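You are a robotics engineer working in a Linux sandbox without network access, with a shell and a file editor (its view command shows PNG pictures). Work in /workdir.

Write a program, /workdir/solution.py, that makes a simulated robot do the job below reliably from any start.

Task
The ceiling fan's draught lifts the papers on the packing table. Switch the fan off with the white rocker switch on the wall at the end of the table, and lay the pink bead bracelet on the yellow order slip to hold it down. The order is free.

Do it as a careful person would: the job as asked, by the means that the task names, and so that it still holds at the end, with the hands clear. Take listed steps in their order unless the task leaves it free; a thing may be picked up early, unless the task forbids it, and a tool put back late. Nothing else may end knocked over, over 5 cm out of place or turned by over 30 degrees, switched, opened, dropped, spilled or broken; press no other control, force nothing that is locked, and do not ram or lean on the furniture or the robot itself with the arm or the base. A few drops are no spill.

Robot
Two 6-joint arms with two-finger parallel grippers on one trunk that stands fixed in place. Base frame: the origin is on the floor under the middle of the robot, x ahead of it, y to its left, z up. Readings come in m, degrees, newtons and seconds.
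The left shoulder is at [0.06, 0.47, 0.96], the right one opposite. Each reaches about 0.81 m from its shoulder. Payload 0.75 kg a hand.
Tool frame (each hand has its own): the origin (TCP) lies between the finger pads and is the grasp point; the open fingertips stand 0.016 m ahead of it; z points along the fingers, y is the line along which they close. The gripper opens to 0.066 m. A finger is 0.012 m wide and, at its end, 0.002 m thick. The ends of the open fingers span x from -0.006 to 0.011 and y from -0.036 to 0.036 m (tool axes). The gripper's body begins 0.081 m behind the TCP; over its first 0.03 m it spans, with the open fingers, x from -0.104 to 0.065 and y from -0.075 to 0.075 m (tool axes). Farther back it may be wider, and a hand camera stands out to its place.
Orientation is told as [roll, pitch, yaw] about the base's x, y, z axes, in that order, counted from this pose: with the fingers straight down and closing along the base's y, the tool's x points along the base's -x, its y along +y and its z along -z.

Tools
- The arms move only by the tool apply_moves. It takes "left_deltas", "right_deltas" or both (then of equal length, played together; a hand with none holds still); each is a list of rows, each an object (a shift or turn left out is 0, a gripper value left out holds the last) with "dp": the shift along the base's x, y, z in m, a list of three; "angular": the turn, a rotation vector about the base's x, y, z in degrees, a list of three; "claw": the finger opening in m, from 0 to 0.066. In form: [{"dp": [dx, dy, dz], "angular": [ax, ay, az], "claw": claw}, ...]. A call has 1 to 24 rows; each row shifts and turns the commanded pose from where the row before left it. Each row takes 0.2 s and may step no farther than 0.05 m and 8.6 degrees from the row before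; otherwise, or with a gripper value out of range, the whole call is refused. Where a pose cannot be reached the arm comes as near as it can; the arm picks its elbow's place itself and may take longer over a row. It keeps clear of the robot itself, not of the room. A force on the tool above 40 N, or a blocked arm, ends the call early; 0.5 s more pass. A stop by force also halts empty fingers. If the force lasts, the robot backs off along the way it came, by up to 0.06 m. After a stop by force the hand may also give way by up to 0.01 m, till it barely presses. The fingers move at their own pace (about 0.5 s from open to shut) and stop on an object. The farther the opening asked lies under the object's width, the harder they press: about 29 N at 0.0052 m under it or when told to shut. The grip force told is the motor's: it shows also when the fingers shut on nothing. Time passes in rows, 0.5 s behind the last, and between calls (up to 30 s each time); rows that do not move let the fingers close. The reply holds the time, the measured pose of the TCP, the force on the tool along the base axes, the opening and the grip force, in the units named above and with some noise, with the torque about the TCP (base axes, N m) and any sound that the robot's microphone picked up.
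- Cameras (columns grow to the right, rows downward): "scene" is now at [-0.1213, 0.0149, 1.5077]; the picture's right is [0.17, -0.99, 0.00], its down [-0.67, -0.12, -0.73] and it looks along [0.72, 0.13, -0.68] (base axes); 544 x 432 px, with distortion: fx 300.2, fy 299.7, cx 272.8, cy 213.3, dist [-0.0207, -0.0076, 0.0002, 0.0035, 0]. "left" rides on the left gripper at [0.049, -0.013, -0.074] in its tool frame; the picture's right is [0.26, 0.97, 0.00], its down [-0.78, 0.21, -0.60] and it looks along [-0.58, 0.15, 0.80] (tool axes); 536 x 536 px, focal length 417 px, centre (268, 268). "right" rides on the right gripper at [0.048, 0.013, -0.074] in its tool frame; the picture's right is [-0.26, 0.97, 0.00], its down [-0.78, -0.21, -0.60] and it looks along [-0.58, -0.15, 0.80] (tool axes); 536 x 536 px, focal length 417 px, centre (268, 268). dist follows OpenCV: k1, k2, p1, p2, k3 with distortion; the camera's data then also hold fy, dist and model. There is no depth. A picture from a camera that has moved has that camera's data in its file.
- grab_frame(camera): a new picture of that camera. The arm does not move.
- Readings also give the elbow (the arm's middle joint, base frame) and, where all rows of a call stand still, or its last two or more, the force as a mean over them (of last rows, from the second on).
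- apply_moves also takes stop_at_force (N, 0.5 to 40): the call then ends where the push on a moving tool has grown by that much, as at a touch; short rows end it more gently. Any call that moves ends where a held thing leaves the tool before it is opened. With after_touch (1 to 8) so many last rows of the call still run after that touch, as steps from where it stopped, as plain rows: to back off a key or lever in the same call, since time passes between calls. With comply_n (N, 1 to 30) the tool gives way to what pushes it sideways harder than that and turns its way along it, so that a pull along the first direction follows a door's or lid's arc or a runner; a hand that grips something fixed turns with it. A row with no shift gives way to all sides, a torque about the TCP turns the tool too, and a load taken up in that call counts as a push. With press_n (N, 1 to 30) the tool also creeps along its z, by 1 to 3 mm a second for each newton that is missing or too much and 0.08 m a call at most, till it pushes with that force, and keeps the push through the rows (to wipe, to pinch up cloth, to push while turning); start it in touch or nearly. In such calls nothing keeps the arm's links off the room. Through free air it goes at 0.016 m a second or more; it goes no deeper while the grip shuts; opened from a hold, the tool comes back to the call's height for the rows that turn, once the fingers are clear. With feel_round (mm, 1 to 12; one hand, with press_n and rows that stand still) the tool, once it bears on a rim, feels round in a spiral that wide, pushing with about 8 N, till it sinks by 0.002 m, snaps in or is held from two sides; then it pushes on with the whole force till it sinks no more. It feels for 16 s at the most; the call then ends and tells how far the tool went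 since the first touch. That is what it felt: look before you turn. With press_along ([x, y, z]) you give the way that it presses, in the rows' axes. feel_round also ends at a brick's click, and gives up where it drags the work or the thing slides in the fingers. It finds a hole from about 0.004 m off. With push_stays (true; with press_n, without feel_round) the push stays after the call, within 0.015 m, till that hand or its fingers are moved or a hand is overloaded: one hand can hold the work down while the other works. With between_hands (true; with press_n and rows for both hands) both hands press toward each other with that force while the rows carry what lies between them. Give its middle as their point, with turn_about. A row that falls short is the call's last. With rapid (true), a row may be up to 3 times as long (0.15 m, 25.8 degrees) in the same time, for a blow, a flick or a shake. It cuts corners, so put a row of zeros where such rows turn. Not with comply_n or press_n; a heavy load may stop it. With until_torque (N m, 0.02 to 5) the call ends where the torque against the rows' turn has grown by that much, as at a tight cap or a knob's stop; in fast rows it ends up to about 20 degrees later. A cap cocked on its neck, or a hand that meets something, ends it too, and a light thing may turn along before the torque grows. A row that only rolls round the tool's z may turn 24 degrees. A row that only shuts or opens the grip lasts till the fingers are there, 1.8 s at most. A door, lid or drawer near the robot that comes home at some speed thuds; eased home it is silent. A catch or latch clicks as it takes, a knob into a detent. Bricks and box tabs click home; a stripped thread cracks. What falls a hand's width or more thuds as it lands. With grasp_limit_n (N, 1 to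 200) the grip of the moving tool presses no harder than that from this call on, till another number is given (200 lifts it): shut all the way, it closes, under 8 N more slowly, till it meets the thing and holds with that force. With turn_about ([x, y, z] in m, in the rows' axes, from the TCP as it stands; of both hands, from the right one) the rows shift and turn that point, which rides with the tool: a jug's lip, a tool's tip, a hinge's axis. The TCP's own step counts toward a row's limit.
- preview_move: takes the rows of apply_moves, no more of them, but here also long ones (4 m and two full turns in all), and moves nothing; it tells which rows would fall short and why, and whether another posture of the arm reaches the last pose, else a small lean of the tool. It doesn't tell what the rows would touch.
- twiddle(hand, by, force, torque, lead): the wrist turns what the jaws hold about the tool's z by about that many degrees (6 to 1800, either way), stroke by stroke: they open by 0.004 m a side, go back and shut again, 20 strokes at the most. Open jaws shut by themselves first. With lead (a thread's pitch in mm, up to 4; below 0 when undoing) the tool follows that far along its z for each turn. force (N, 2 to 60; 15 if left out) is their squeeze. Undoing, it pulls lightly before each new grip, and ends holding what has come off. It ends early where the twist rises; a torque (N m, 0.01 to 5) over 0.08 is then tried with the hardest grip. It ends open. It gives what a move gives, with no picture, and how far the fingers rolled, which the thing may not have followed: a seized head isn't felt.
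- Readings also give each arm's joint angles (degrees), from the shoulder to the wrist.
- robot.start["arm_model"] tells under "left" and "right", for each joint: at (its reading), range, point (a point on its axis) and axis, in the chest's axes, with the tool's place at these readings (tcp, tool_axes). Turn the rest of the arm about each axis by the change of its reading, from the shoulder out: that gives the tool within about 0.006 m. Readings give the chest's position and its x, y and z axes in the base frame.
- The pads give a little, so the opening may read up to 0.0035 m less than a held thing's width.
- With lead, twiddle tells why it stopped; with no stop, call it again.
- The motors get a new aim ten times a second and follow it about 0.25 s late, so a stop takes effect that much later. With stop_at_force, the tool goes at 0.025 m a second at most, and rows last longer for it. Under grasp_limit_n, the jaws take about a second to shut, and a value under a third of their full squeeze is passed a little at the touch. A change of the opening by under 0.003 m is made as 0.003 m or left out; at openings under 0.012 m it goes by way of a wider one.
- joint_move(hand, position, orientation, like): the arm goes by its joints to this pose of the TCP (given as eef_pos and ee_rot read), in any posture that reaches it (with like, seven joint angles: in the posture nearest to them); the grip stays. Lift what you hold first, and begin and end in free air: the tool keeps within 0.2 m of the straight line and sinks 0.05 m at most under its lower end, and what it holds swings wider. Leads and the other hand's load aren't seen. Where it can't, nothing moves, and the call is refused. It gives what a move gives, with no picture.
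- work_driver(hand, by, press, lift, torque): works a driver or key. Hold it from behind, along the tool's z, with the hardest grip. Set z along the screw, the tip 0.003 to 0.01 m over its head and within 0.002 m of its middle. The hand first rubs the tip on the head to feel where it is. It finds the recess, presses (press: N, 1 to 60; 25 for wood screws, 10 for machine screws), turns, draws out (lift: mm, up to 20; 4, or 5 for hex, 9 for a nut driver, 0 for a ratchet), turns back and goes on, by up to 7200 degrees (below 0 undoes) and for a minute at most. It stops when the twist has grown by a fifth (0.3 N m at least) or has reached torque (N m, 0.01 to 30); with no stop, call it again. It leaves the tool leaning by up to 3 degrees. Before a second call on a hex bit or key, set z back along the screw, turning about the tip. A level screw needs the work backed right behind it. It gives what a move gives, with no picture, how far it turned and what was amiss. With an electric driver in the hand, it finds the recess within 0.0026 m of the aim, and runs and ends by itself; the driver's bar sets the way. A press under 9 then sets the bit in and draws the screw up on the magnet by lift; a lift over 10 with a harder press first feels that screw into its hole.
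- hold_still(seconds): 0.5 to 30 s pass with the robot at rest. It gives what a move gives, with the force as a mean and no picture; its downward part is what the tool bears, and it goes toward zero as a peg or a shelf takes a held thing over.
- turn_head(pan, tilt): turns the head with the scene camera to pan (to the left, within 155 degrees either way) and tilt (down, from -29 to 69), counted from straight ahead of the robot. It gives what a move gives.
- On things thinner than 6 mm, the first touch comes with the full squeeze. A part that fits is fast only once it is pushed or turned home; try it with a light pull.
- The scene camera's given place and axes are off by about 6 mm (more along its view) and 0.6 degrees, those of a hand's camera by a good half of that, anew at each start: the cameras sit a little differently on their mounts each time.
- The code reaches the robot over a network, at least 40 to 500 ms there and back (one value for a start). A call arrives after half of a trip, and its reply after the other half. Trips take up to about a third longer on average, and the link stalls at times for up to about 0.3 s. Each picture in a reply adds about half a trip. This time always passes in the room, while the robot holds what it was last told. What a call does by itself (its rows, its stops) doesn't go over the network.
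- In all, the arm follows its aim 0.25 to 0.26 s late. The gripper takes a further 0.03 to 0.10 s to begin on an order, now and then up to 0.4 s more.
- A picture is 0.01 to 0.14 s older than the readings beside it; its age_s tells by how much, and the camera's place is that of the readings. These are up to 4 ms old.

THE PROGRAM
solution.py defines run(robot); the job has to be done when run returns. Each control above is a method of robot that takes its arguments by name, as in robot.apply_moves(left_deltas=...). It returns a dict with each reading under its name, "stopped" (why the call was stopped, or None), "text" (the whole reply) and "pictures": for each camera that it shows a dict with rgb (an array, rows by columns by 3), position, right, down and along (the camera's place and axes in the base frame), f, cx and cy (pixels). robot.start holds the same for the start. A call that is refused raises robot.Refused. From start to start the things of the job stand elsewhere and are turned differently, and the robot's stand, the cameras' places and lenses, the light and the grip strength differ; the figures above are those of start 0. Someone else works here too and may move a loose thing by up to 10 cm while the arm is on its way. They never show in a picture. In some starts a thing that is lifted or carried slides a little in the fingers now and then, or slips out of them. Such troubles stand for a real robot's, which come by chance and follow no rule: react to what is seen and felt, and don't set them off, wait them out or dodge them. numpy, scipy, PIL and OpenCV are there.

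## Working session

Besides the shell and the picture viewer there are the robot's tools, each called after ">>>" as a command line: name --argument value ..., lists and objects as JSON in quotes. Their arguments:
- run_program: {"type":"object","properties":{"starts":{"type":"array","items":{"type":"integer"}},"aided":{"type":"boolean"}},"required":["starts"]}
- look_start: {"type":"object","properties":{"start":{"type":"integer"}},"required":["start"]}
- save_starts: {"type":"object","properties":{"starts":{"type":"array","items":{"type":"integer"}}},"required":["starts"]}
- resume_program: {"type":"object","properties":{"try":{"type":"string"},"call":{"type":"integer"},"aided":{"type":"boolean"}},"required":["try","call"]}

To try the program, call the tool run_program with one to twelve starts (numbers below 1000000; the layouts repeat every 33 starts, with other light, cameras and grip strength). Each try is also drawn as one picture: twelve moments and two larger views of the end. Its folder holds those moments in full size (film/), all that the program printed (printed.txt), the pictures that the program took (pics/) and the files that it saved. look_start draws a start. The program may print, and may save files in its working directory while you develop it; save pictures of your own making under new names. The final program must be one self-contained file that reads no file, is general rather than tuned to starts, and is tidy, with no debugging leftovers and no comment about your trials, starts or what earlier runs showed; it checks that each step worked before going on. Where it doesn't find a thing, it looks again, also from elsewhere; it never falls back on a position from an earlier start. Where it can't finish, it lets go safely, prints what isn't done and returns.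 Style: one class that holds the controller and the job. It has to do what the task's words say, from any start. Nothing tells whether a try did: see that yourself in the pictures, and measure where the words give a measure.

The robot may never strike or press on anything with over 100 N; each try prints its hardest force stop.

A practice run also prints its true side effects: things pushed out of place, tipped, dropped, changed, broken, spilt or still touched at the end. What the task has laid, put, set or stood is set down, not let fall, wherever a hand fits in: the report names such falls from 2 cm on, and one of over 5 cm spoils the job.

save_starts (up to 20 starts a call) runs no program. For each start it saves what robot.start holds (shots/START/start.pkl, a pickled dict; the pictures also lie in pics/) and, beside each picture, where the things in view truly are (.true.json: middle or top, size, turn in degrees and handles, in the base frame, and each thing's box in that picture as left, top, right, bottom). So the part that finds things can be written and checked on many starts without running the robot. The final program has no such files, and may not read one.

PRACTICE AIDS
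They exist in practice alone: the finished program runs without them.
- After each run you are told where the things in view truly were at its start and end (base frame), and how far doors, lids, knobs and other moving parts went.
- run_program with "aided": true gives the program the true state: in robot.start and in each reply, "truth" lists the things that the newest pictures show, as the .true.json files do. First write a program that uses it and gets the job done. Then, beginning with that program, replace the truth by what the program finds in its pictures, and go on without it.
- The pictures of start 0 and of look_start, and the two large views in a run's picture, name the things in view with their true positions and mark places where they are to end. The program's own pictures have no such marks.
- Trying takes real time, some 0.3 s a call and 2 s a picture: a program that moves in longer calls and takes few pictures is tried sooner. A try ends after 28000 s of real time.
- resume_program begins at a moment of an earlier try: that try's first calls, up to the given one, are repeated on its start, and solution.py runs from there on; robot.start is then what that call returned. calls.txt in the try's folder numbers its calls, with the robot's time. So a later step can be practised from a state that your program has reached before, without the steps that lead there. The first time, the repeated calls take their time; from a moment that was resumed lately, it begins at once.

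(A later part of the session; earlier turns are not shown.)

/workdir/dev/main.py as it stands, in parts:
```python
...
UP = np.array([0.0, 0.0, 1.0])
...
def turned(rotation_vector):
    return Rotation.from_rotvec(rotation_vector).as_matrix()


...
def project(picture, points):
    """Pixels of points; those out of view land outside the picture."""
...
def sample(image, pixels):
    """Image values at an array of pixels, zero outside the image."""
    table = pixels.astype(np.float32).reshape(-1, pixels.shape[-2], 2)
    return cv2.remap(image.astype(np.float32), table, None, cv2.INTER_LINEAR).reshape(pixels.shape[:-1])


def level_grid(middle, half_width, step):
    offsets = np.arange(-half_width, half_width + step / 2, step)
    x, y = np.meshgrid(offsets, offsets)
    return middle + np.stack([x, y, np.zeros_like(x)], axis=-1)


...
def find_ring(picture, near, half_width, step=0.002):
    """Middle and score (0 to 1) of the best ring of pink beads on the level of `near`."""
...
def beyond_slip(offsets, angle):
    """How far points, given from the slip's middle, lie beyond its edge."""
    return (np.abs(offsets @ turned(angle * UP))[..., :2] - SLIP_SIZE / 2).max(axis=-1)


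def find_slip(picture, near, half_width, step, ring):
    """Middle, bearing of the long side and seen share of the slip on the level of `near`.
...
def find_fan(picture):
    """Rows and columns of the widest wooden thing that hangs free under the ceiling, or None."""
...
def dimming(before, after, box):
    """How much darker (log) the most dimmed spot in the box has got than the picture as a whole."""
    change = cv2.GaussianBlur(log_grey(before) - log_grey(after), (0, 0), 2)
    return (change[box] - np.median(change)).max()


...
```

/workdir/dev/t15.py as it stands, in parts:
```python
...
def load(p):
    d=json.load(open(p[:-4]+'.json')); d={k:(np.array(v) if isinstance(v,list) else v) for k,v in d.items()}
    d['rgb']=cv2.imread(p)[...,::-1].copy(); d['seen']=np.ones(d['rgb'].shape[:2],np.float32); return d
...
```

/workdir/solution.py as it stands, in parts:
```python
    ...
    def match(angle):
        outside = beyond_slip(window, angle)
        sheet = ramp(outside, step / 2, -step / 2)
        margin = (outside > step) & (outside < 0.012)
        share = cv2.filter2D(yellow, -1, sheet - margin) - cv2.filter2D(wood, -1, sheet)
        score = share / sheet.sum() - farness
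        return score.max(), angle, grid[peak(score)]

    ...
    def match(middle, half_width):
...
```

```bash
cd /workdir && cut -c1-140 runs/022_start25/trace.txt | grep -A2 "pic .* scene" | tail -14; ls runs/022_start25/pics | grep scene.png | tr '\n' ' '; grep -A8 "PICK_UP \[" runs/022_start101/trace.txt | cut -c1-120; python3 - <<'E'
import sys,pickle; sys.path.insert(0,'dev')
from main import *
L=[l for l in pickle.load(open('runs/022_start25/log.pkl','rb')) if l[0]=='scene'][-3:]
T=[]
for l in L:
    p=dict(l[1],close=False); p['seen']=np.ones(p['rgb'].shape[:2],np.float32)
    m=np.array([.55,-.1,.75]); ring,s=find_ring(p,m+.006*UP,.42); slip,a,sh=find_slip(p,m,.45,.003,ring)
    print(ring,s,slip,a,sh,beyond_slip(ring-slip,a))
    c=np.array([.547,-.187,.75]); g=level_grid(c,.1,.0005); px=project(p,g)
    im=np.dstack([sample(p['rgb'][...,k],px) for k in (2,1,0)]).astype(np.uint8)
    f=lambda q:tuple(int(v) for v in ((q-c)[:2]+.1)/.0005)
    cv2.circle(im,f(ring),62,(255,0,0),1)
    cv2.polylines(im,[np.array([f(slip+turned(a*UP)@[x*.06,y*.04,0]) for x,y in ((1,1),(1,-1),(-1,-1),(-1,1))])],True,(0,255,0),1)
    T.append(im)
cv2.imwrite('dev/m.png',np.hstack(T))
import re,glob
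V=[]
for f in glob.glob('runs/0[12]*/trace.txt'):
    t=open(f).read(); M=re.findall(r'scene\nFIND_RING \(\[(.*?)\] \S+\nFIND_SLIP \(\[(.*?)\] (\S+)',t)
    for r,s,a in M:
        b=beyond_slip(np.array(r.split(),float)/1e3-np.array(s.split(),float)/1e3,float(a))
        if b<0 and '012' not in f: V.append(round(float(b)*1e3,1))
print(sorted(V))
E
```

```text
DIMMING 0.453
   l 24.6 [ 476.7  299.1 1207.9] err [0.2 0.3 1.2] F18 g 0.0 25.7 -0.0
--
   pic 7 scene
FIND_RING ([388.   0. 756.] 0.883)
FIND_SLIP ([ 547. -184.  750.] 2.374 0.910)
--
   pic 14 scene
FIND_RING ([ 542. -192.  756.] 0.605)
FIND_SLIP ([ 550. -181.  750.] 2.374 0.740)
--
   pic 20 scene
FIND_RING ([ 552. -186.  756.] 0.660)
FIND_SLIP ([ 550. -181.  750.] 2.374 0.708)
000_scene.png 002_scene.png 004_scene.png 020_scene.png 026_scene.png 074_scene.png 111_scene.png PICK_UP [459.3 -46.3 755.7]
   r 51.0 [469.9 -74.2 772.1] err [-4.8 -5.9 -5.3] F11 g 0.0112 20.7 ([0.447, -0.054, 0.776], 2, -54.0)
   r 53.5 [ 403.1 -191.4  784.8] err [1.  2.  7.3] F17 g 0.0112 21.0 ([0.388, -0.165, 0.784], 2, -72.0)
   r 55.3 [ 446.5 -268.9  779.2] err [1.3 0.2 1.8] F13 g 0.0112 21.1 ([0.438, -0.239, 0.779], 2, -85.0)
   r 57.5 [ 571.  -258.8  766.5] err [ -7.2  -1.2 -10.9] F20 g 0.0109 20.9 ([0.566, -0.228, 0.765], 3, -91.0)
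   pic 11 right
FIND_RING ([ 565.9 -227.9  769.3] 0.384)
FIT_RING ([ 565.6 -225.   758.8] up[-2.3 -5.9]yaw87 0.333)
FIND_SLIP ([ 583.  -234.8  749.7] 2.304 0.455)
[3.88000000e-01 5.27355937e-16 7.56000000e-01] 0.88318974 [ 0.547 -0.184  0.75 ] 2.373647782712288 0.909504484145936 0.1821921684183012
[ 0.542 -0.192  0.756] 0.6052711 [ 0.55  -0.181  0.75 ] 2.373647782712288 0.7396158268455137 -0.02652999523260289
[ 0.552 -0.186  0.756] 0.6596191 [ 0.55  -0.181  0.75 ] 2.373647782712288 0.7081104108832549 -0.03779261773922478
[-39.9, -39.9, -39.4, -39.4, -39.4, -39.3, -39.2, -38.7, -38.7, -38.6, -38.6, -38.5, -38.5, -38.5, -37.9, -37.9, -37.9, -37.9, -37.9, -37.8, -37.3, -37.2, -37.2, -37.2, -37.1, -37.1, -37.1, -36.5, -36.5, -36.5, -36.5, -36.5, -36.5, -36.4, -36.4, -36.4, -36.4, -36.4, -36.3, -35.9, -35.8, -35.8, -35.8, -35.7, -35.7, -35.7, -35.0, -34.9, -34.4, -34.4, -34.3, -34.2, -34.2, -33.7, -33.6, -33.6, -33.6, -33.0, -32.9, -32.2, -31.6, -31.5, -30.8, -26.5]
```

View /workdir/dev/m.png

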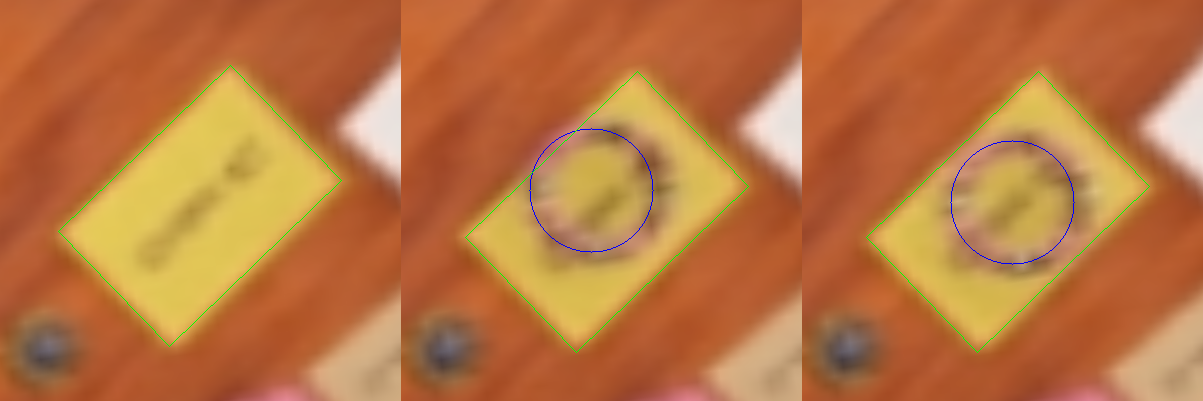

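```bash
cd /workdir && awk 'length>120{print FILENAME": "FNR": "length}' dev/main.py; cp dev/main.py solution.py; cp dev/main.py dev/main_v23.py; md5sum solution.py; grep -c -i "truth\|pickle\|spy" solution.py; sed -n '/def ease_off/,/def carry/p' solution.py
```

```text
fb95577e54506547be381b55e72d370d  solution.py
0
    def ease_off(self, rise):
        """Take the right hand's weight off what it has come down on."""
        self.move("right", np.append(self.goal["right"][:2], self.tip("right")[2] + rise), touching=True)

    def pinch(self):
        """Shut the right hand lightly, then firmly: a finger that sticks on the table would jerk it aside."""
        if self.tip("right")[2] > self.goal["right"][2] + 0.004:
            self.ease_off(-0.002)
        for newtons in (15, 200):
            self.shift("right", 0, claw=SHUT, wait=2, touching=True, grasp_limit_n=newtons)

    def pick_up(self, ring, grip):
        """Close in on the ring's wall, looking again at each height, and grip it. Gives the ring's middle, or None.

        Jaws that stand wider than a bead hold the ring askew. If the arm has reach to spare, they take it
        again a little farther along.
        """
        forward = -heading(grip[0])
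        if not self.move("right", grip_point(ring, *grip) + 0.07 * UP, grip[:2]):
            return None
        for heights, ahead in (((0.035, 0.016), -0.001), ((0.016,), 0.007)):
            self.shift("right", 0, claw=ASTRIDE, wait=1, touching=True)
            for height in heights:
                moved = self.move("right", grip_point(ring, *grip) + ahead * forward + height * UP, step=0.012)
                found = moved and measure_ring(self.look("right"), ring, 0.75 * height)
                if not found:
                    return None
                ring = found[0]
            tip = grip_point(ring, *grip) + ahead * forward
            if not self.move("right", tip, step=0.008, touching=True) or self.fell_short():
                return None
            self.pinch()
            seated = self.gap("right") < 2 * BEAD_RADIUS + 0.0005
            if seated or self.wrist_reach("right", tip, grip[:2]) > FULL_REACH - 0.016:
                break
        return ring if self.holds_bead() else None

    def carry(self, ring, route, slip):
```

>>> run_program --starts '[32,5021,6138,7250,8367,9473,10588,11694,12805,13911,15027,16133]'

```text
start 32: the program ran to its end; ended at 102 s after 65 calls; force stops 0; side effects: none; picture: runs/023_start32/film.png
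truly, at the start (base frame, m): fan wall switch middle [0.736, 0.312, 1.2], slid to -0.0 (shut 0.0, open 0.002); bead bracelet middle [0.505, -0.143, 0.756], turned 167.0 degrees; order slip middle [0.689, -0.272, 0.75], turned -45.0 degrees; hall door middle [0.369, 0.723, 0.999], turned to 0.0 degrees (shut 0.0, open 100.0)
truly, at the end (base frame, m): fan wall switch middle [0.736, 0.312, 1.2], slid to -0.0 (shut 0.0, open 0.002); bead bracelet middle [0.69, -0.274, 0.757], turned 141.0 degrees; order slip middle [0.69, -0.272, 0.75], turned -45.0 degrees; hall door middle [0.369, 0.723, 0.999], turned to 0.0 degrees (shut 0.0, open 100.0)
truly, parts that move: fan wall switch slides from 0 (shut) to 2 (open) mm: -0 at the start, -0 to 1.1 on the way, -0 at the end; hall door turns from 0 (shut) to 100 (open) degrees: 0 at the start, 0 to 0 on the way, 0 at the end; eyelet press lever turns from 0 (shut) to 50 (open) degrees: -0 at the start, -0 to -0 on the way, -0 at the end; eyelet press ram slides from 0 (shut) to 55 (open) mm: -0 at the start, -0 to -0 on the way, -0 at the end; bracelet drawer slides from 0 (shut) to 392 (open) mm: 0 at the start, 0 to 0 on the way, 0 at the end; seal embosser handle turns from 0 (shut) to 18 (open) degrees: -0 at the start, -0 to -0 on the way, -0 at the end
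The fan is off.
The bracelet lies on the slip.

start 5021: the program ran to its end; ended at 88 s after 57 calls; force stops 0; side effects: none; picture: runs/023_start5021/film.png
truly, at the start (base frame, m): fan wall switch middle [0.701, 0.348, 1.2], slid to -0.0 (shut 0.0, open 0.002); bead bracelet middle [0.439, -0.112, 0.756], turned 20.0 degrees; order slip middle [0.654, -0.237, 0.75], turned -45.0 degrees; hall door middle [0.333, 0.759, 0.999], turned to 0.0 degrees (shut 0.0, open 100.0)
truly, at the end (base frame, m): fan wall switch middle [0.701, 0.348, 1.2], slid to -0.0 (shut 0.0, open 0.002); bead bracelet middle [0.652, -0.24, 0.757], turned 25.0 degrees; order slip middle [0.654, -0.237, 0.75], turned -45.0 degrees; hall door middle [0.333, 0.759, 0.999], turned to 0.0 degrees (shut 0.0, open 100.0)
truly, parts that move: fan wall switch slides from 0 (shut) to 2 (open) mm: -0 at the start, -0 to 1.8 on the way, -0 at the end; hall door turns from 0 (shut) to 100 (open) degrees: 0 at the start, 0 to 0 on the way, 0 at the end; eyelet press lever turns from 0 (shut) to 50 (open) degrees: -0 at the start, -0 to -0 on the way, -0 at the end; eyelet press ram slides from 0 (shut) to 55 (open) mm: -0 at the start, -0 to -0 on the way, -0 at the end; bracelet drawer slides from 0 (shut) to 392 (open) mm: 0 at the start, 0 to 0 on the way, 0 at the end; seal embosser handle turns from 0 (shut) to 18 (open) degrees: -0 at the start, -0 to -0 on the way, -0 at the end
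The fan is off.
The bracelet lies on the slip.

start 6138: the program ran to its end; ended at 106 s after 71 calls; force stops 0; side effects: none; picture: runs/023_start6138/film.png
truly, at the start (base frame, m): fan wall switch middle [0.701, 0.418, 1.2], slid to -0.0 (shut 0.0, open 0.002); bead bracelet middle [0.431, -0.056, 0.756], turned -98.0 degrees; order slip middle [0.654, -0.166, 0.75], turned -45.0 degrees; hall door middle [0.333, 0.829, 0.999], turned to 0.0 degrees (shut 0.0, open 100.0)
truly, at the end (base frame, m): fan wall switch middle [0.701, 0.418, 1.2], slid to -0.0 (shut 0.0, open 0.002); bead bracelet middle [0.657, -0.167, 0.757], turned -102.0 degrees; order slip middle [0.654, -0.166, 0.75], turned -45.0 degrees; hall door middle [0.333, 0.829, 0.999], turned to 0.0 degrees (shut 0.0, open 100.0)
truly, parts that move: fan wall switch slides from 0 (shut) to 2 (open) mm: -0 at the start, -0 to 1.3 on the way, -0 at the end; hall door turns from 0 (shut) to 100 (open) degrees: 0 at the start, 0 to 0 on the way, 0 at the end; eyelet press lever turns from 0 (shut) to 50 (open) degrees: -0 at the start, -0 to -0 on the way, -0 at the end; eyelet press ram slides from 0 (shut) to 55 (open) mm: -0 at the start, -0 to -0 on the way, -0 at the end; seal embosser handle turns from 0 (shut) to 18 (open) degrees: -0 at the start, -0 to -0 on the way, -0 at the end
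The fan is off.
The bracelet lies on the slip.

start 7250: the program ran to its end; ended at 110 s after 66 calls; force stops 0; side effects: none; picture: runs/023_start7250/film.png
truly, at the start (base frame, m): fan wall switch middle [0.63, 0.348, 1.2], slid to -0.0 (shut 0.0, open 0.002); bead bracelet middle [0.41, -0.079, 0.756], turned -153.0 degrees; order slip middle [0.583, -0.237, 0.75], turned -45.0 degrees; hall door middle [0.263, 0.759, 0.999], turned to 0.0 degrees (shut 0.0, open 100.0)
truly, at the end (base frame, m): fan wall switch middle [0.63, 0.348, 1.2], slid to -0.0 (shut 0.0, open 0.002); bead bracelet middle [0.582, -0.239, 0.757], turned -152.0 degrees; order slip middle [0.583, -0.238, 0.75], turned -45.0 degrees; hall door middle [0.263, 0.759, 0.999], turned to 0.0 degrees (shut 0.0, open 100.0)
truly, parts that move: fan wall switch slides from 0 (shut) to 2 (open) mm: -0 at the start, -0 to 1 on the way, -0 at the end; hall door turns from 0 (shut) to 100 (open) degrees: 0 at the start, 0 to 0 on the way, 0 at the end; eyelet press lever turns from 0 (shut) to 50 (open) degrees: -0 at the start, -0 to -0 on the way, -0 at the end; eyelet press ram slides from 0 (shut) to 55 (open) mm: -0 at the start, -0 to -0 on the way, -0 at the end; seal embosser handle turns from 0 (shut) to 18 (open) degrees: -0 at the start, -0 to -0 on the way, -0 at the end
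The fan is off.
The bracelet lies on the slip.

start 8367: the program ran to its end; ended at 110 s after 60 calls; force stops 0; side effects: none; picture: runs/023_start8367/film.png
truly, at the start (base frame, m): fan wall switch middle [0.63, 0.348, 1.2], slid to -0.0 (shut 0.0, open 0.002); bead bracelet middle [0.44, -0.105, 0.756], turned 46.0 degrees; order slip middle [0.583, -0.237, 0.75], turned -45.0 degrees; hall door middle [0.263, 0.759, 0.999], turned to 0.0 degrees (shut 0.0, open 100.0)
truly, at the end (base frame, m): fan wall switch middle [0.63, 0.348, 1.2], slid to -0.0 (shut 0.0, open 0.002); bead bracelet middle [0.581, -0.235, 0.757], turned 29.0 degrees; order slip middle [0.583, -0.237, 0.75], turned -45.0 degrees; hall door middle [0.263, 0.759, 0.999], turned to 0.0 degrees (shut 0.0, open 100.0)
truly, parts that move: fan wall switch slides from 0 (shut) to 2 (open) mm: -0 at the start, -0 to 1.2 on the way, -0 at the end; hall door turns from 0 (shut) to 100 (open) degrees: 0 at the start, 0 to 0 on the way, 0 at the end; eyelet press lever turns from 0 (shut) to 50 (open) degrees: -0 at the start, -0 to -0 on the way, -0 at the end; eyelet press ram slides from 0 (shut) to 55 (open) mm: -0 at the start, -0 to -0 on the way, -0 at the end; seal embosser handle turns from 0 (shut) to 18 (open) degrees: -0 at the start, -0 to -0 on the way, -0 at the end
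The fan is off.
The bracelet lies on the slip.

start 9473: the program ran to its end; ended at 102 s after 55 calls; force stops 0; side effects: none; picture: runs/023_start9473/film.png
truly, at the start (base frame, m): fan wall switch middle [0.63, 0.348, 1.2], slid to -0.0 (shut 0.0, open 0.002); bead bracelet middle [0.46, -0.049, 0.756], turned -69.0 degrees; order slip middle [0.583, -0.237, 0.75], turned -45.0 degrees; hall door middle [0.263, 0.759, 0.999], turned to 0.0 degrees (shut 0.0, open 100.0)
truly, at the end (base frame, m): fan wall switch middle [0.63, 0.348, 1.2], slid to -0.0 (shut 0.0, open 0.002); bead bracelet middle [0.582, -0.239, 0.757], turned -90.0 degrees; order slip middle [0.582, -0.236, 0.75], turned -45.0 degrees; hall door middle [0.263, 0.759, 0.999], turned to 0.0 degrees (shut 0.0, open 100.0)
truly, parts that move: fan wall switch slides from 0 (shut) to 2 (open) mm: -0 at the start, -0 to 1.1 on the way, -0 at the end; hall door turns from 0 (shut) to 100 (open) degrees: 0 at the start, 0 to 0 on the way, 0 at the end; eyelet press lever turns from 0 (shut) to 50 (open) degrees: -0 at the start, -0 to -0 on the way, -0 at the end; eyelet press ram slides from 0 (shut) to 55 (open) mm: -0 at the start, -0 to -0 on the way, -0 at the end; seal embosser handle turns from 0 (shut) to 18 (open) degrees: -0 at the start, -0 to -0 on the way, -0 at the end
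The fan is off.
The bracelet lies on the slip.

start 10588: the program ran to its end; ended at 97 s after 65 calls; force stops 0; side effects: none; picture: runs/023_start10588/film.png
truly, at the start (base frame, m): fan wall switch middle [0.701, 0.418, 1.2], slid to -0.0 (shut 0.0, open 0.002); bead bracelet middle [0.415, -0.074, 0.756], turned -80.0 degrees; order slip middle [0.654, -0.166, 0.75], turned -45.0 degrees; hall door middle [0.333, 0.829, 0.999], turned to 0.0 degrees (shut 0.0, open 100.0)
truly, at the end (base frame, m): fan wall switch middle [0.701, 0.418, 1.2], slid to -0.0 (shut 0.0, open 0.002); bead bracelet middle [0.656, -0.168, 0.757], turned -89.0 degrees; order slip middle [0.654, -0.167, 0.75], turned -45.0 degrees; hall door middle [0.333, 0.829, 0.999], turned to 0.0 degrees (shut 0.0, open 100.0)
truly, parts that move: fan wall switch slides from 0 (shut) to 2 (open) mm: -0 at the start, -0 to 1.3 on the way, -0 at the end; hall door turns from 0 (shut) to 100 (open) degrees: 0 at the start, 0 to 0 on the way, 0 at the end; eyelet press lever turns from 0 (shut) to 50 (open) degrees: -0 at the start, -0 to -0 on the way, -0 at the end; eyelet press ram slides from 0 (shut) to 55 (open) mm: -0 at the start, -0 to -0 on the way, -0 at the end; seal embosser handle turns from 0 (shut) to 18 (open) degrees: -0 at the start, -0 to -0 on the way, -0 at the end
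The fan is off.
The bracelet lies on the slip.

start 11694: the program ran to its end; ended at 89 s after 53 calls; force stops 0; side effects: none; picture: runs/023_start11694/film.png
truly, at the start (base frame, m): fan wall switch middle [0.701, 0.348, 1.2], slid to -0.0 (shut 0.0, open 0.002); bead bracelet middle [0.46, -0.091, 0.756], turned 97.0 degrees; order slip middle [0.654, -0.237, 0.75], turned -45.0 degrees; hall door middle [0.333, 0.759, 0.999], turned to 0.0 degrees (shut 0.0, open 100.0)
truly, at the end (base frame, m): fan wall switch middle [0.701, 0.348, 1.2], slid to -0.0 (shut 0.0, open 0.002); bead bracelet middle [0.649, -0.242, 0.757], turned 81.0 degrees; order slip middle [0.654, -0.237, 0.75], turned -45.0 degrees; hall door middle [0.333, 0.759, 0.999], turned to 0.0 degrees (shut 0.0, open 100.0)
truly, parts that move: fan wall switch slides from 0 (shut) to 2 (open) mm: -0 at the start, -0 to 1.3 on the way, -0 at the end; hall door turns from 0 (shut) to 100 (open) degrees: 0 at the start, 0 to 0 on the way, 0 at the end; eyelet press lever turns from 0 (shut) to 50 (open) degrees: -0 at the start, -0 to -0 on the way, -0 at the end; eyelet press ram slides from 0 (shut) to 55 (open) mm: -0 at the start, -0 to -0 on the way, -0 at the end; bracelet drawer slides from 0 (shut) to 392 (open) mm: 0 at the start, 0 to 0 on the way, 0 at the end; seal embosser handle turns from 0 (shut) to 18 (open) degrees: -0 at the start, -0 to -0 on the way, -0 at the end
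The fan is off.
The bracelet lies on the slip.

start 12805: the program ran to its end; ended at 77 s after 54 calls; force stops 0; side effects: none; picture: runs/023_start12805/film.png
truly, at the start (base frame, m): fan wall switch middle [0.701, 0.348, 1.2], slid to -0.0 (shut 0.0, open 0.002); bead bracelet middle [0.462, -0.107, 0.756], turned 141.0 degrees; order slip middle [0.654, -0.237, 0.75], turned -45.0 degrees; hall door middle [0.333, 0.759, 0.999], turned to 0.0 degrees (shut 0.0, open 100.0)
truly, at the end (base frame, m): fan wall switch middle [0.701, 0.348, 1.2], slid to -0.0 (shut 0.0, open 0.002); bead bracelet middle [0.655, -0.238, 0.757], turned 145.0 degrees; order slip middle [0.654, -0.237, 0.75], turned -45.0 degrees; hall door middle [0.333, 0.759, 0.999], turned to 0.0 degrees (shut 0.0, open 100.0)
truly, parts that move: fan wall switch slides from 0 (shut) to 2 (open) mm: -0 at the start, -0 to 1.4 on the way, -0 at the end; hall door turns from 0 (shut) to 100 (open) degrees: 0 at the start, 0 to 0 on the way, 0 at the end; eyelet press lever turns from 0 (shut) to 50 (open) degrees: -0 at the start, -0 to -0 on the way, -0 at the end; eyelet press ram slides from 0 (shut) to 55 (open) mm: -0 at the start, -0 to -0 on the way, -0 at the end; bracelet drawer slides from 0 (shut) to 392 (open) mm: 0 at the start, 0 to 0 on the way, 0 at the end; seal embosser handle turns from 0 (shut) to 18 (open) degrees: -0 at the start, -0 to -0 on the way, -0 at the end
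The fan is off.
The bracelet lies on the slip.

start 13911: the program ran to its end; ended at 96 s after 59 calls; force stops 0; side effects: none; picture: runs/023_start13911/film.png
truly, at the start (base frame, m): fan wall switch middle [0.63, 0.348, 1.2], slid to -0.0 (shut 0.0, open 0.002); bead bracelet middle [0.44, -0.105, 0.756], turned 46.0 degrees; order slip middle [0.583, -0.237, 0.75], turned -45.0 degrees; hall door middle [0.263, 0.759, 0.999], turned to 0.0 degrees (shut 0.0, open 100.0)
truly, at the end (base frame, m): fan wall switch middle [0.63, 0.348, 1.2], slid to -0.0 (shut 0.0, open 0.002); bead bracelet middle [0.579, -0.241, 0.757], turned 28.0 degrees; order slip middle [0.583, -0.237, 0.75], turned -45.0 degrees; hall door middle [0.263, 0.759, 0.999], turned to 0.0 degrees (shut 0.0, open 100.0)
truly, parts that move: fan wall switch slides from 0 (shut) to 2 (open) mm: -0 at the start, -0 to 1.6 on the way, -0 at the end; hall door turns from 0 (shut) to 100 (open) degrees: 0 at the start, 0 to 0 on the way, 0 at the end; eyelet press lever turns from 0 (shut) to 50 (open) degrees: -0 at the start, -0 to -0 on the way, -0 at the end; eyelet press ram slides from 0 (shut) to 55 (open) mm: -0 at the start, -0 to -0 on the way, -0 at the end; seal embosser handle turns from 0 (shut) to 18 (open) degrees: -0 at the start, -0 to -0 on the way, -0 at the end
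The fan is off.
The bracelet lies on the slip.

start 15027: the program ran to its end; ended at 77 s after 54 calls; force stops 0; side effects: none; picture: runs/023_start15027/film.png
truly, at the start (base frame, m): fan wall switch middle [0.701, 0.348, 1.2], slid to -0.0 (shut 0.0, open 0.002); bead bracelet middle [0.46, -0.091, 0.756], turned 97.0 degrees; order slip middle [0.654, -0.237, 0.75], turned -45.0 degrees; hall door middle [0.333, 0.759, 0.999], turned to 0.0 degrees (shut 0.0, open 100.0)
truly, at the end (base frame, m): fan wall switch middle [0.701, 0.348, 1.2], slid to -0.0 (shut 0.0, open 0.002); bead bracelet middle [0.65, -0.241, 0.757], turned 80.0 degrees; order slip middle [0.654, -0.237, 0.75], turned -45.0 degrees; hall door middle [0.333, 0.759, 0.999], turned to 0.0 degrees (shut 0.0, open 100.0)
truly, parts that move: fan wall switch slides from 0 (shut) to 2 (open) mm: -0 at the start, -0 to 1.3 on the way, -0 at the end; hall door turns from 0 (shut) to 100 (open) degrees: 0 at the start, 0 to 0 on the way, 0 at the end; eyelet press lever turns from 0 (shut) to 50 (open) degrees: -0 at the start, -0 to -0 on the way, -0 at the end; eyelet press ram slides from 0 (shut) to 55 (open) mm: -0 at the start, -0 to -0 on the way, -0 at the end; bracelet drawer slides from 0 (shut) to 392 (open) mm: 0 at the start, 0 to 0 on the way, 0 at the end; seal embosser handle turns from 0 (shut) to 18 (open) degrees: -0 at the start, -0 to -0 on the way, -0 at the end
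The fan is off.
The bracelet lies on the slip.

start 16133: the program ran to its end; ended at 105 s after 60 calls; force stops 0; side effects: none; picture: runs/023_start16133/film.png
truly, at the start (base frame, m): fan wall switch middle [0.701, 0.418, 1.2], slid to -0.0 (shut 0.0, open 0.002); bead bracelet middle [0.422, -0.087, 0.756], turned 125.0 degrees; order slip middle [0.654, -0.166, 0.75], turned -45.0 degrees; hall door middle [0.333, 0.829, 0.999], turned to 0.0 degrees (shut 0.0, open 100.0)
truly, at the end (base frame, m): fan wall switch middle [0.701, 0.418, 1.2], slid to -0.0 (shut 0.0, open 0.002); bead bracelet middle [0.649, -0.167, 0.757], turned 92.0 degrees; order slip middle [0.654, -0.166, 0.75], turned -45.0 degrees; hall door middle [0.333, 0.829, 0.999], turned to 0.0 degrees (shut 0.0, open 100.0)
truly, parts that move: fan wall switch slides from 0 (shut) to 2 (open) mm: -0 at the start, -0 to 1.6 on the way, -0 at the end; hall door turns from 0 (shut) to 100 (open) degrees: 0 at the start, 0 to 0 on the way, 0 at the end; eyelet press lever turns from 0 (shut) to 50 (open) degrees: -0 at the start, -0 to -0 on the way, -0 at the end; eyelet press ram slides from 0 (shut) to 55 (open) mm: -0 at the start, -0 to -0 on the way, -0 at the end; seal embosser handle turns from 0 (shut) to 18 (open) degrees: -0 at the start, -0 to -0 on the way, -0 at the end
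The fan is off.
The bracelet lies on the slip.
```

```bash
cd /workdir && cat > dev/t16.py <<'E'
import sys,glob,json,re; sys.path.insert(0,'dev')
from main import *
def load(p,close=False):
    d=json.load(open(p[:-4]+'.json')); d={k:(np.array(v) if isinstance(v,list) else v) for k,v in d.items()}
    d['rgb']=cv2.imread(p)[...,::-1].copy(); d['seen']=np.ones(d['rgb'].shape[:2],np.float32); d['close']=close; return d
T=[]
for r in sorted(glob.glob('runs/023_*'))+sorted(glob.glob('runs/014_*')):
    F=sorted(glob.glob(r+'/pics/*.png'))[3:]
    S=[(f,load(f)) for f in F if 'scene' in f]
    fan=[p for f,p in S if p['along'][2]>0]; tab=[(f,p) for f,p in S if p['along'][2]<-.6]
    b=find_fan(fan[0]); c=((b[1].start+b[1].stop)/2,(b[0].start+b[0].stop)/2+6)
    rings=[find_ring(p,np.array([.55,-.1,.756]),.42)[0] for f,p in tab]
    note=''
    for k in range(len(tab)-2):
        H=[f for f in F if tab[k][0]<f<tab[k+1][0]]
        seen=[find_ring(load(f,True),rings[k],.14) for f in H]
        note+=f' | retry: {len(H)} hand pics, ring in them (mm from first) '+str([(round(float(np.linalg.norm(m-seen[0][0]))*1e3),round(float(s),2)) for m,s in seen])+f', head saw it move {np.linalg.norm(rings[k+1]-rings[k])*1e3:.0f}'
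    print(r[5:],'fan looks',len(fan),'dim %.2f'%dimming(fan[0],fan[-1],b),note)
    crop=lambda p,c,w:cv2.resize(cv2.getRectSubPix(p['rgb'],(w,w),tuple(map(float,c))),(105,105))
    t=np.hstack([crop(fan[0],c,80),crop(fan[-1],c,80),crop(tab[-1][1],project(tab[-1][1],rings[-1]),50),np.zeros((105,6,3),np.uint8)])[...,::-1].copy()
    cv2.putText(t,re.sub('.*start','',r),(2,12),0,.45,(0,0,200),1); T.append(t)
cv2.imwrite('dev/check_final.png',np.vstack([np.hstack(T[i:i+4]) for i in range(0,24,4)]))
E
python3 dev/t16.py; cmp solution.py dev/main_v23.py && cmp solution.py runs/023_start32/solution.py && echo same
```

```text
023_start10588 fan looks 2 dim 0.41  | retry: 2 hand pics, ring in them (mm from first) [(0, 0.75), (66, 0.31)], head saw it move 88
023_start11694 fan looks 2 dim 0.48 
023_start12805 fan looks 2 dim 0.57 
023_start13911 fan looks 2 dim 0.55 
023_start15027 fan looks 2 dim 0.48 
023_start16133 fan looks 2 dim 0.53 
023_start32 fan looks 2 dim 0.38 
023_start5021 fan looks 2 dim 0.46 
023_start6138 fan looks 2 dim 0.53  | retry: 2 hand pics, ring in them (mm from first) [(0, 0.81), (99, 0.22)], head saw it move 97
023_start7250 fan looks 2 dim 0.58  | retry: 2 hand pics, ring in them (mm from first) [(0, 0.85), (80, 0.38)], head saw it move 85
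023_start8367 fan looks 2 dim 0.55 
023_start9473 fan looks 2 dim 0.61 
014_start20 fan looks 2 dim 0.37 
014_start21 fan looks 2 dim 0.40  | retry: 2 hand pics, ring in them (mm from first) [(0, 0.78), (72, 0.7)], head saw it move 71
014_start22 fan looks 2 dim 0.48 
014_start23 fan looks 2 dim 0.54 
014_start24 fan looks 2 dim 0.50  | retry: 3 hand pics, ring in them (mm from first) [(0, 0.65), (4, 0.57), (3, 0.51)], head saw it move 4 | retry: 2 hand pics, ring in them (mm from first) [(0, 0.69), (83, 0.47)], head saw it move 77
014_start25 fan looks 2 dim 0.47  | retry: 2 hand pics, ring in them (mm from first) [(0, 0.78), (82, 0.39)], head saw it move 86
014_start26 fan looks 2 dim 0.44 
014_start27 fan looks 2 dim 0.55 
014_start28 fan looks 2 dim 0.54  | retry: 2 hand pics, ring in them (mm from first) [(0, 0.78), (68, 0.52)], head saw it move 99
014_start29 fan looks 2 dim 0.41 
014_start30 fan looks 2 dim 0.47  | retry: 2 hand pics, ring in them (mm from first) [(0, 0.82), (72, 0.35)], head saw it move 77
014_start31 fan looks 2 dim 0.43 
same
```

View /workdir/dev/check_final.png

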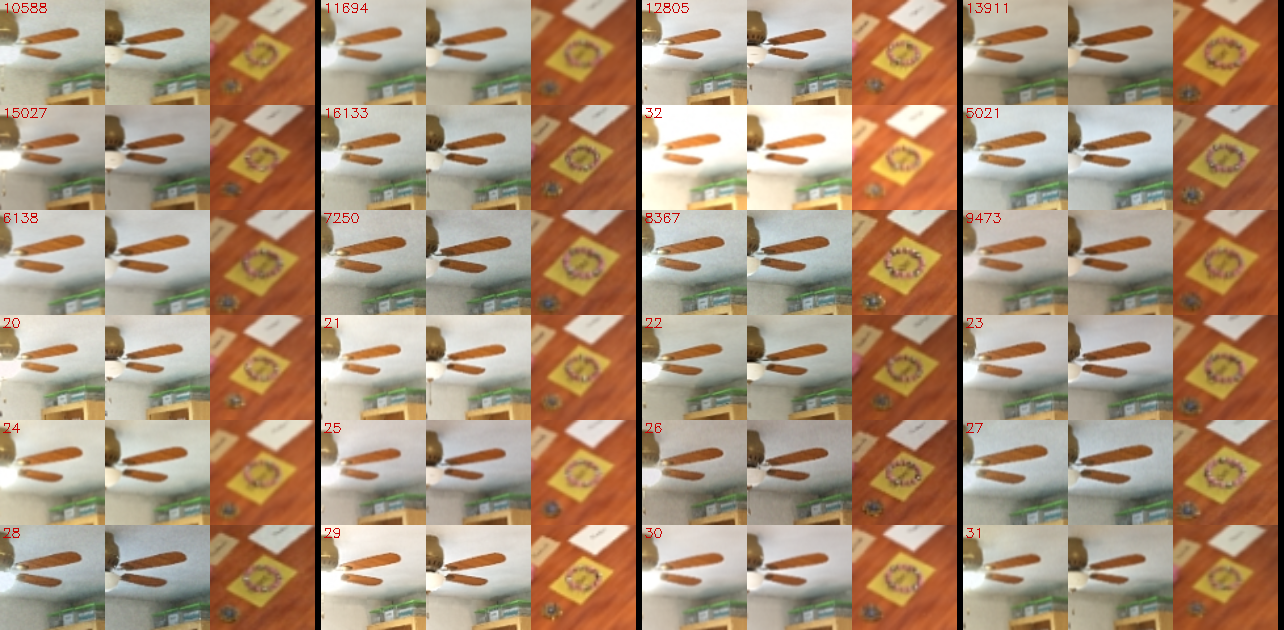

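```bash
cd /workdir && sed -n '26,42p' runs/014_start24/calls.txt | tr '\n' ';'; echo; ls runs/014_start24/pics | grep png | tr '\n' ' '; cp solution.py dev/final.py; md5sum solution.py
```

```text
26 38.5 s grab_frame;27 40.1 s apply_moves;28 41.3 s apply_moves;29 42.8 s apply_moves;30 42.9 s grab_frame;31 44.3 s apply_moves;32 44.4 s grab_frame;33 46.0 s apply_moves;34 47.8 s apply_moves;35 49.2 s apply_moves;36 50.7 s apply_moves;37 53.1 s apply_moves;38 56.6 s apply_moves;39 56.7 s grab_frame;40 61.0 s apply_moves;41 62.2 s apply_moves;42 62.4 s grab_frame;
000_left.png 000_right.png 000_scene.png 002_scene.png 004_scene.png 006_left.png 009_left.png 011_left.png 019_scene.png 023_right.png 025_scene.png 030_right.png 035_right.png 037_right.png 046_scene.png 050_right.png 054_right.png 060_scene.png 063_right.png 068_right.png 071_right.png 079_right.png 081_right.png 094_scene.png fb95577e54506547be381b55e72d370d  solution.py
```

```bash
cd /workdir && printf 'def run(robot):\n    r = robot.start\n    print(r["right_eef_pos"], r["right_finger_gap"], r["stopped"])\n' > solution.py
```

```text
(no output)
```

>>> resume_program --try "014_start24" --call 35

```text
start 24: the program ran to its end; ended at 49 s after 0 calls; force stops 0; side effects: sold bracelet is still touched; picture: runs/024_start24/film.png
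truly, at the start (base frame, m): fan wall switch middle [0.701, 0.418, 1.2], slid to -0.0 (shut 0.0, open 0.002); bead bracelet middle [0.451, -0.088, 0.756], turned 177.0 degrees; order slip middle [0.654, -0.166, 0.75], turned -45.0 degrees; hall door middle [0.333, 0.829, 0.999], turned to 0.0 degrees (shut 0.0, open 100.0)
truly, at the end (base frame, m): fan wall switch middle [0.701, 0.418, 1.2], slid to -0.0 (shut 0.0, open 0.002); bead bracelet middle [0.448, -0.086, 0.779], turned 162.0 degrees; order slip middle [0.654, -0.166, 0.75], turned -45.0 degrees; flower brooch middle [0.573, -0.092, 0.754], turned -135.0 degrees; gift box lid middle [0.668, -0.004, 0.777], turned -132.0 degrees; gift box middle [0.668, -0.004, 0.765], turned -132.0 degrees; paid stamp middle [0.608, 0.099, 0.785], turned -45.0 degrees; hang tag middle [0.757, -0.092, 0.75], turned -40.0 degrees; thank you card middle [0.795, -0.23, 0.75], turned -49.0 degrees; hall door middle [0.333, 0.829, 0.999], turned to 0.0 degrees (shut 0.0, open 100.0); eyelet press ram middle [0.808, 0.1, 0.837], slid to -0.0 (shut 0.0, open 0.055)
truly, parts that move: fan wall switch slides from 0 (shut) to 2 (open) mm: -0 at the start, -0 to 1.2 on the way, -0 at the end; hall door turns from 0 (shut) to 100 (open) degrees: 0 at the start, 0 to 0 on the way, 0 at the end; eyelet press lever turns from 0 (shut) to 50 (open) degrees: -0 at the start, -0 to -0 on the way, -0 at the end; eyelet press ram slides from 0 (shut) to 55 (open) mm: -0 at the start, -0 to -0 on the way, -0 at the end; bracelet drawer slides from 0 (shut) to 392 (open) mm: 0 at the start, 0 to 0 on the way, 0 at the end
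[0.4391, -0.1129, 0.7927] 0.0129 None
```

```bash
cd /workdir && cp dev/final.py solution.py && cmp solution.py runs/023_start32/solution.py && md5sum solution.py && tail -8 solution.py
```

```text
fb95577e54506547be381b55e72d370d  solution.py

    def run(self):
        print("The fan is off." if self.switch_fan_off() else "Not done: the fan is not switched off.")
        print("The bracelet lies on the slip." if self.lay_bracelet() else "Not done: the bracelet is not on the slip.")


def run(robot):
    Job(robot).run()
```

>>> run_program --starts '[20417,31529,42643]'

```text
start 20417: the program ran to its end; ended at 83 s after 57 calls; force stops 0; side effects: none; picture: runs/025_start20417/film.png
truly, at the start (base frame, m): fan wall switch middle [0.63, 0.348, 1.2], slid to -0.0 (shut 0.0, open 0.002); bead bracelet middle [0.41, -0.079, 0.756], turned -153.0 degrees; order slip middle [0.583, -0.237, 0.75], turned -45.0 degrees; hall door middle [0.263, 0.759, 0.999], turned to 0.0 degrees (shut 0.0, open 100.0)
truly, at the end (base frame, m): fan wall switch middle [0.63, 0.348, 1.2], slid to -0.0 (shut 0.0, open 0.002); bead bracelet middle [0.582, -0.242, 0.757], turned -152.0 degrees; order slip middle [0.583, -0.237, 0.75], turned -45.0 degrees; hall door middle [0.263, 0.759, 0.999], turned to 0.0 degrees (shut 0.0, open 100.0)
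truly, parts that move: fan wall switch slides from 0 (shut) to 2 (open) mm: -0 at the start, -0 to 2.2 on the way, -0 at the end; hall door turns from 0 (shut) to 100 (open) degrees: 0 at the start, 0 to 0 on the way, 0 at the end; eyelet press lever turns from 0 (shut) to 50 (open) degrees: -0 at the start, -0 to -0 on the way, -0 at the end; eyelet press ram slides from 0 (shut) to 55 (open) mm: -0 at the start, -0 to -0 on the way, -0 at the end; seal embosser handle turns from 0 (shut) to 18 (open) degrees: -0 at the start, -0 to -0 on the way, -0 at the end
The fan is off.
The bracelet lies on the slip.

start 31529: the program ran to its end; ended at 90 s after 62 calls; force stops 0; side effects: none; picture: runs/025_start31529/film.png
truly, at the start (base frame, m): fan wall switch middle [0.701, 0.348, 1.2], slid to -0.0 (shut 0.0, open 0.002); bead bracelet middle [0.471, -0.146, 0.756], turned 109.0 degrees; order slip middle [0.654, -0.237, 0.75], turned -45.0 degrees; hall door middle [0.333, 0.759, 0.999], turned to 0.0 degrees (shut 0.0, open 100.0)
truly, at the end (base frame, m): fan wall switch middle [0.701, 0.348, 1.2], slid to -0.0 (shut 0.0, open 0.002); bead bracelet middle [0.654, -0.24, 0.757], turned 89.0 degrees; order slip middle [0.654, -0.237, 0.75], turned -45.0 degrees; hall door middle [0.333, 0.759, 0.999], turned to 0.0 degrees (shut 0.0, open 100.0)
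truly, parts that move: fan wall switch slides from 0 (shut) to 2 (open) mm: -0 at the start, -0 to 1.2 on the way, -0 at the end; hall door turns from 0 (shut) to 100 (open) degrees: 0 at the start, 0 to 0 on the way, 0 at the end; eyelet press lever turns from 0 (shut) to 50 (open) degrees: -0 at the start, -0 to -0 on the way, -0 at the end; eyelet press ram slides from 0 (shut) to 55 (open) mm: -0 at the start, -0 to -0 on the way, -0 at the end; bracelet drawer slides from 0 (shut) to 392 (open) mm: 0 at the start, 0 to 0 on the way, 0 at the end; seal embosser handle turns from 0 (shut) to 18 (open) degrees: -0 at the start, -0 to -0 on the way, -0 at the end
The fan is off.
The bracelet lies on the slip.

start 42643: the program ran to its end; ended at 90 s after 53 calls; force stops 0; side effects: none; picture: runs/025_start42643/film.png
truly, at the start (base frame, m): fan wall switch middle [0.701, 0.418, 1.2], slid to -0.0 (shut 0.0, open 0.002); bead bracelet middle [0.431, -0.067, 0.756], turned -154.0 degrees; order slip middle [0.654, -0.166, 0.75], turned -45.0 degrees; hall door middle [0.333, 0.829, 0.999], turned to 0.0 degrees (shut 0.0, open 100.0)
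truly, at the end (base frame, m): fan wall switch middle [0.701, 0.418, 1.2], slid to -0.0 (shut 0.0, open 0.002); bead bracelet middle [0.654, -0.167, 0.757], turned -148.0 degrees; order slip middle [0.654, -0.166, 0.75], turned -45.0 degrees; hall door middle [0.333, 0.829, 0.999], turned to 0.0 degrees (shut 0.0, open 100.0)
truly, parts that move: fan wall switch slides from 0 (shut) to 2 (open) mm: -0 at the start, -0 to 1.4 on the way, -0 at the end; hall door turns from 0 (shut) to 100 (open) degrees: 0 at the start, 0 to 0 on the way, 0 at the end; eyelet press lever turns from 0 (shut) to 50 (open) degrees: -0 at the start, -0 to -0 on the way, -0 at the end; eyelet press ram slides from 0 (shut) to 55 (open) mm: -0 at the start, -0 to -0 on the way, -0 at the end; seal embosser handle turns from 0 (shut) to 18 (open) degrees: -0 at the start, -0 to -0 on the way, -0 at the end
The fan is off.
The bracelet lies on the slip.
```

```bash
cd /workdir && python3 - <<'E'
import re,glob
n=0
for f in sorted(glob.glob('runs/0*/trace.txt')):
    for l in open(f):
        m=re.match(r'\s+r .* g (\S+) (\S+)',l)
        if m and .006<float(m[1])<.024:
            n+=1
            if float(m[2])<8: print(f,l[:150].rstrip())
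print(n,'readings with a bead-sized gap')
E
sed -i "s#sorted(glob.glob('runs/023_\*'))+sorted(glob.glob('runs/014_\*'))#sorted(glob.glob('runs/025_*'))#; s#np.vstack(\[np.hstack(T\[i:i+4\]) for i in range(0,24,4)\])#np.hstack(T)#; s#check_final#check_last3#" dev/t16.py && python3 dev/t16.py; cmp solution.py runs/025_start42643/solution.py && echo same
```

```text
runs/015_start25/trace.txt    r 55.1 [406.  -42.2 749.5] err [1.9 2.2 6.1] F1 g 0.0196 0.1 ([0.4, -0.01, 0.756], 0, -84.0) !!stopped in row 1 (right hand): the force on the tool
1162 readings with a bead-sized gap
025_start20417 fan looks 2 dim 0.45 
025_start31529 fan looks 2 dim 0.49 
025_start42643 fan looks 2 dim 0.43 
same
```

View /workdir/dev/check_last3.png

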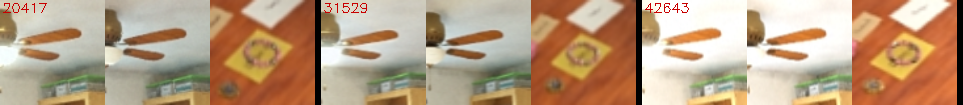

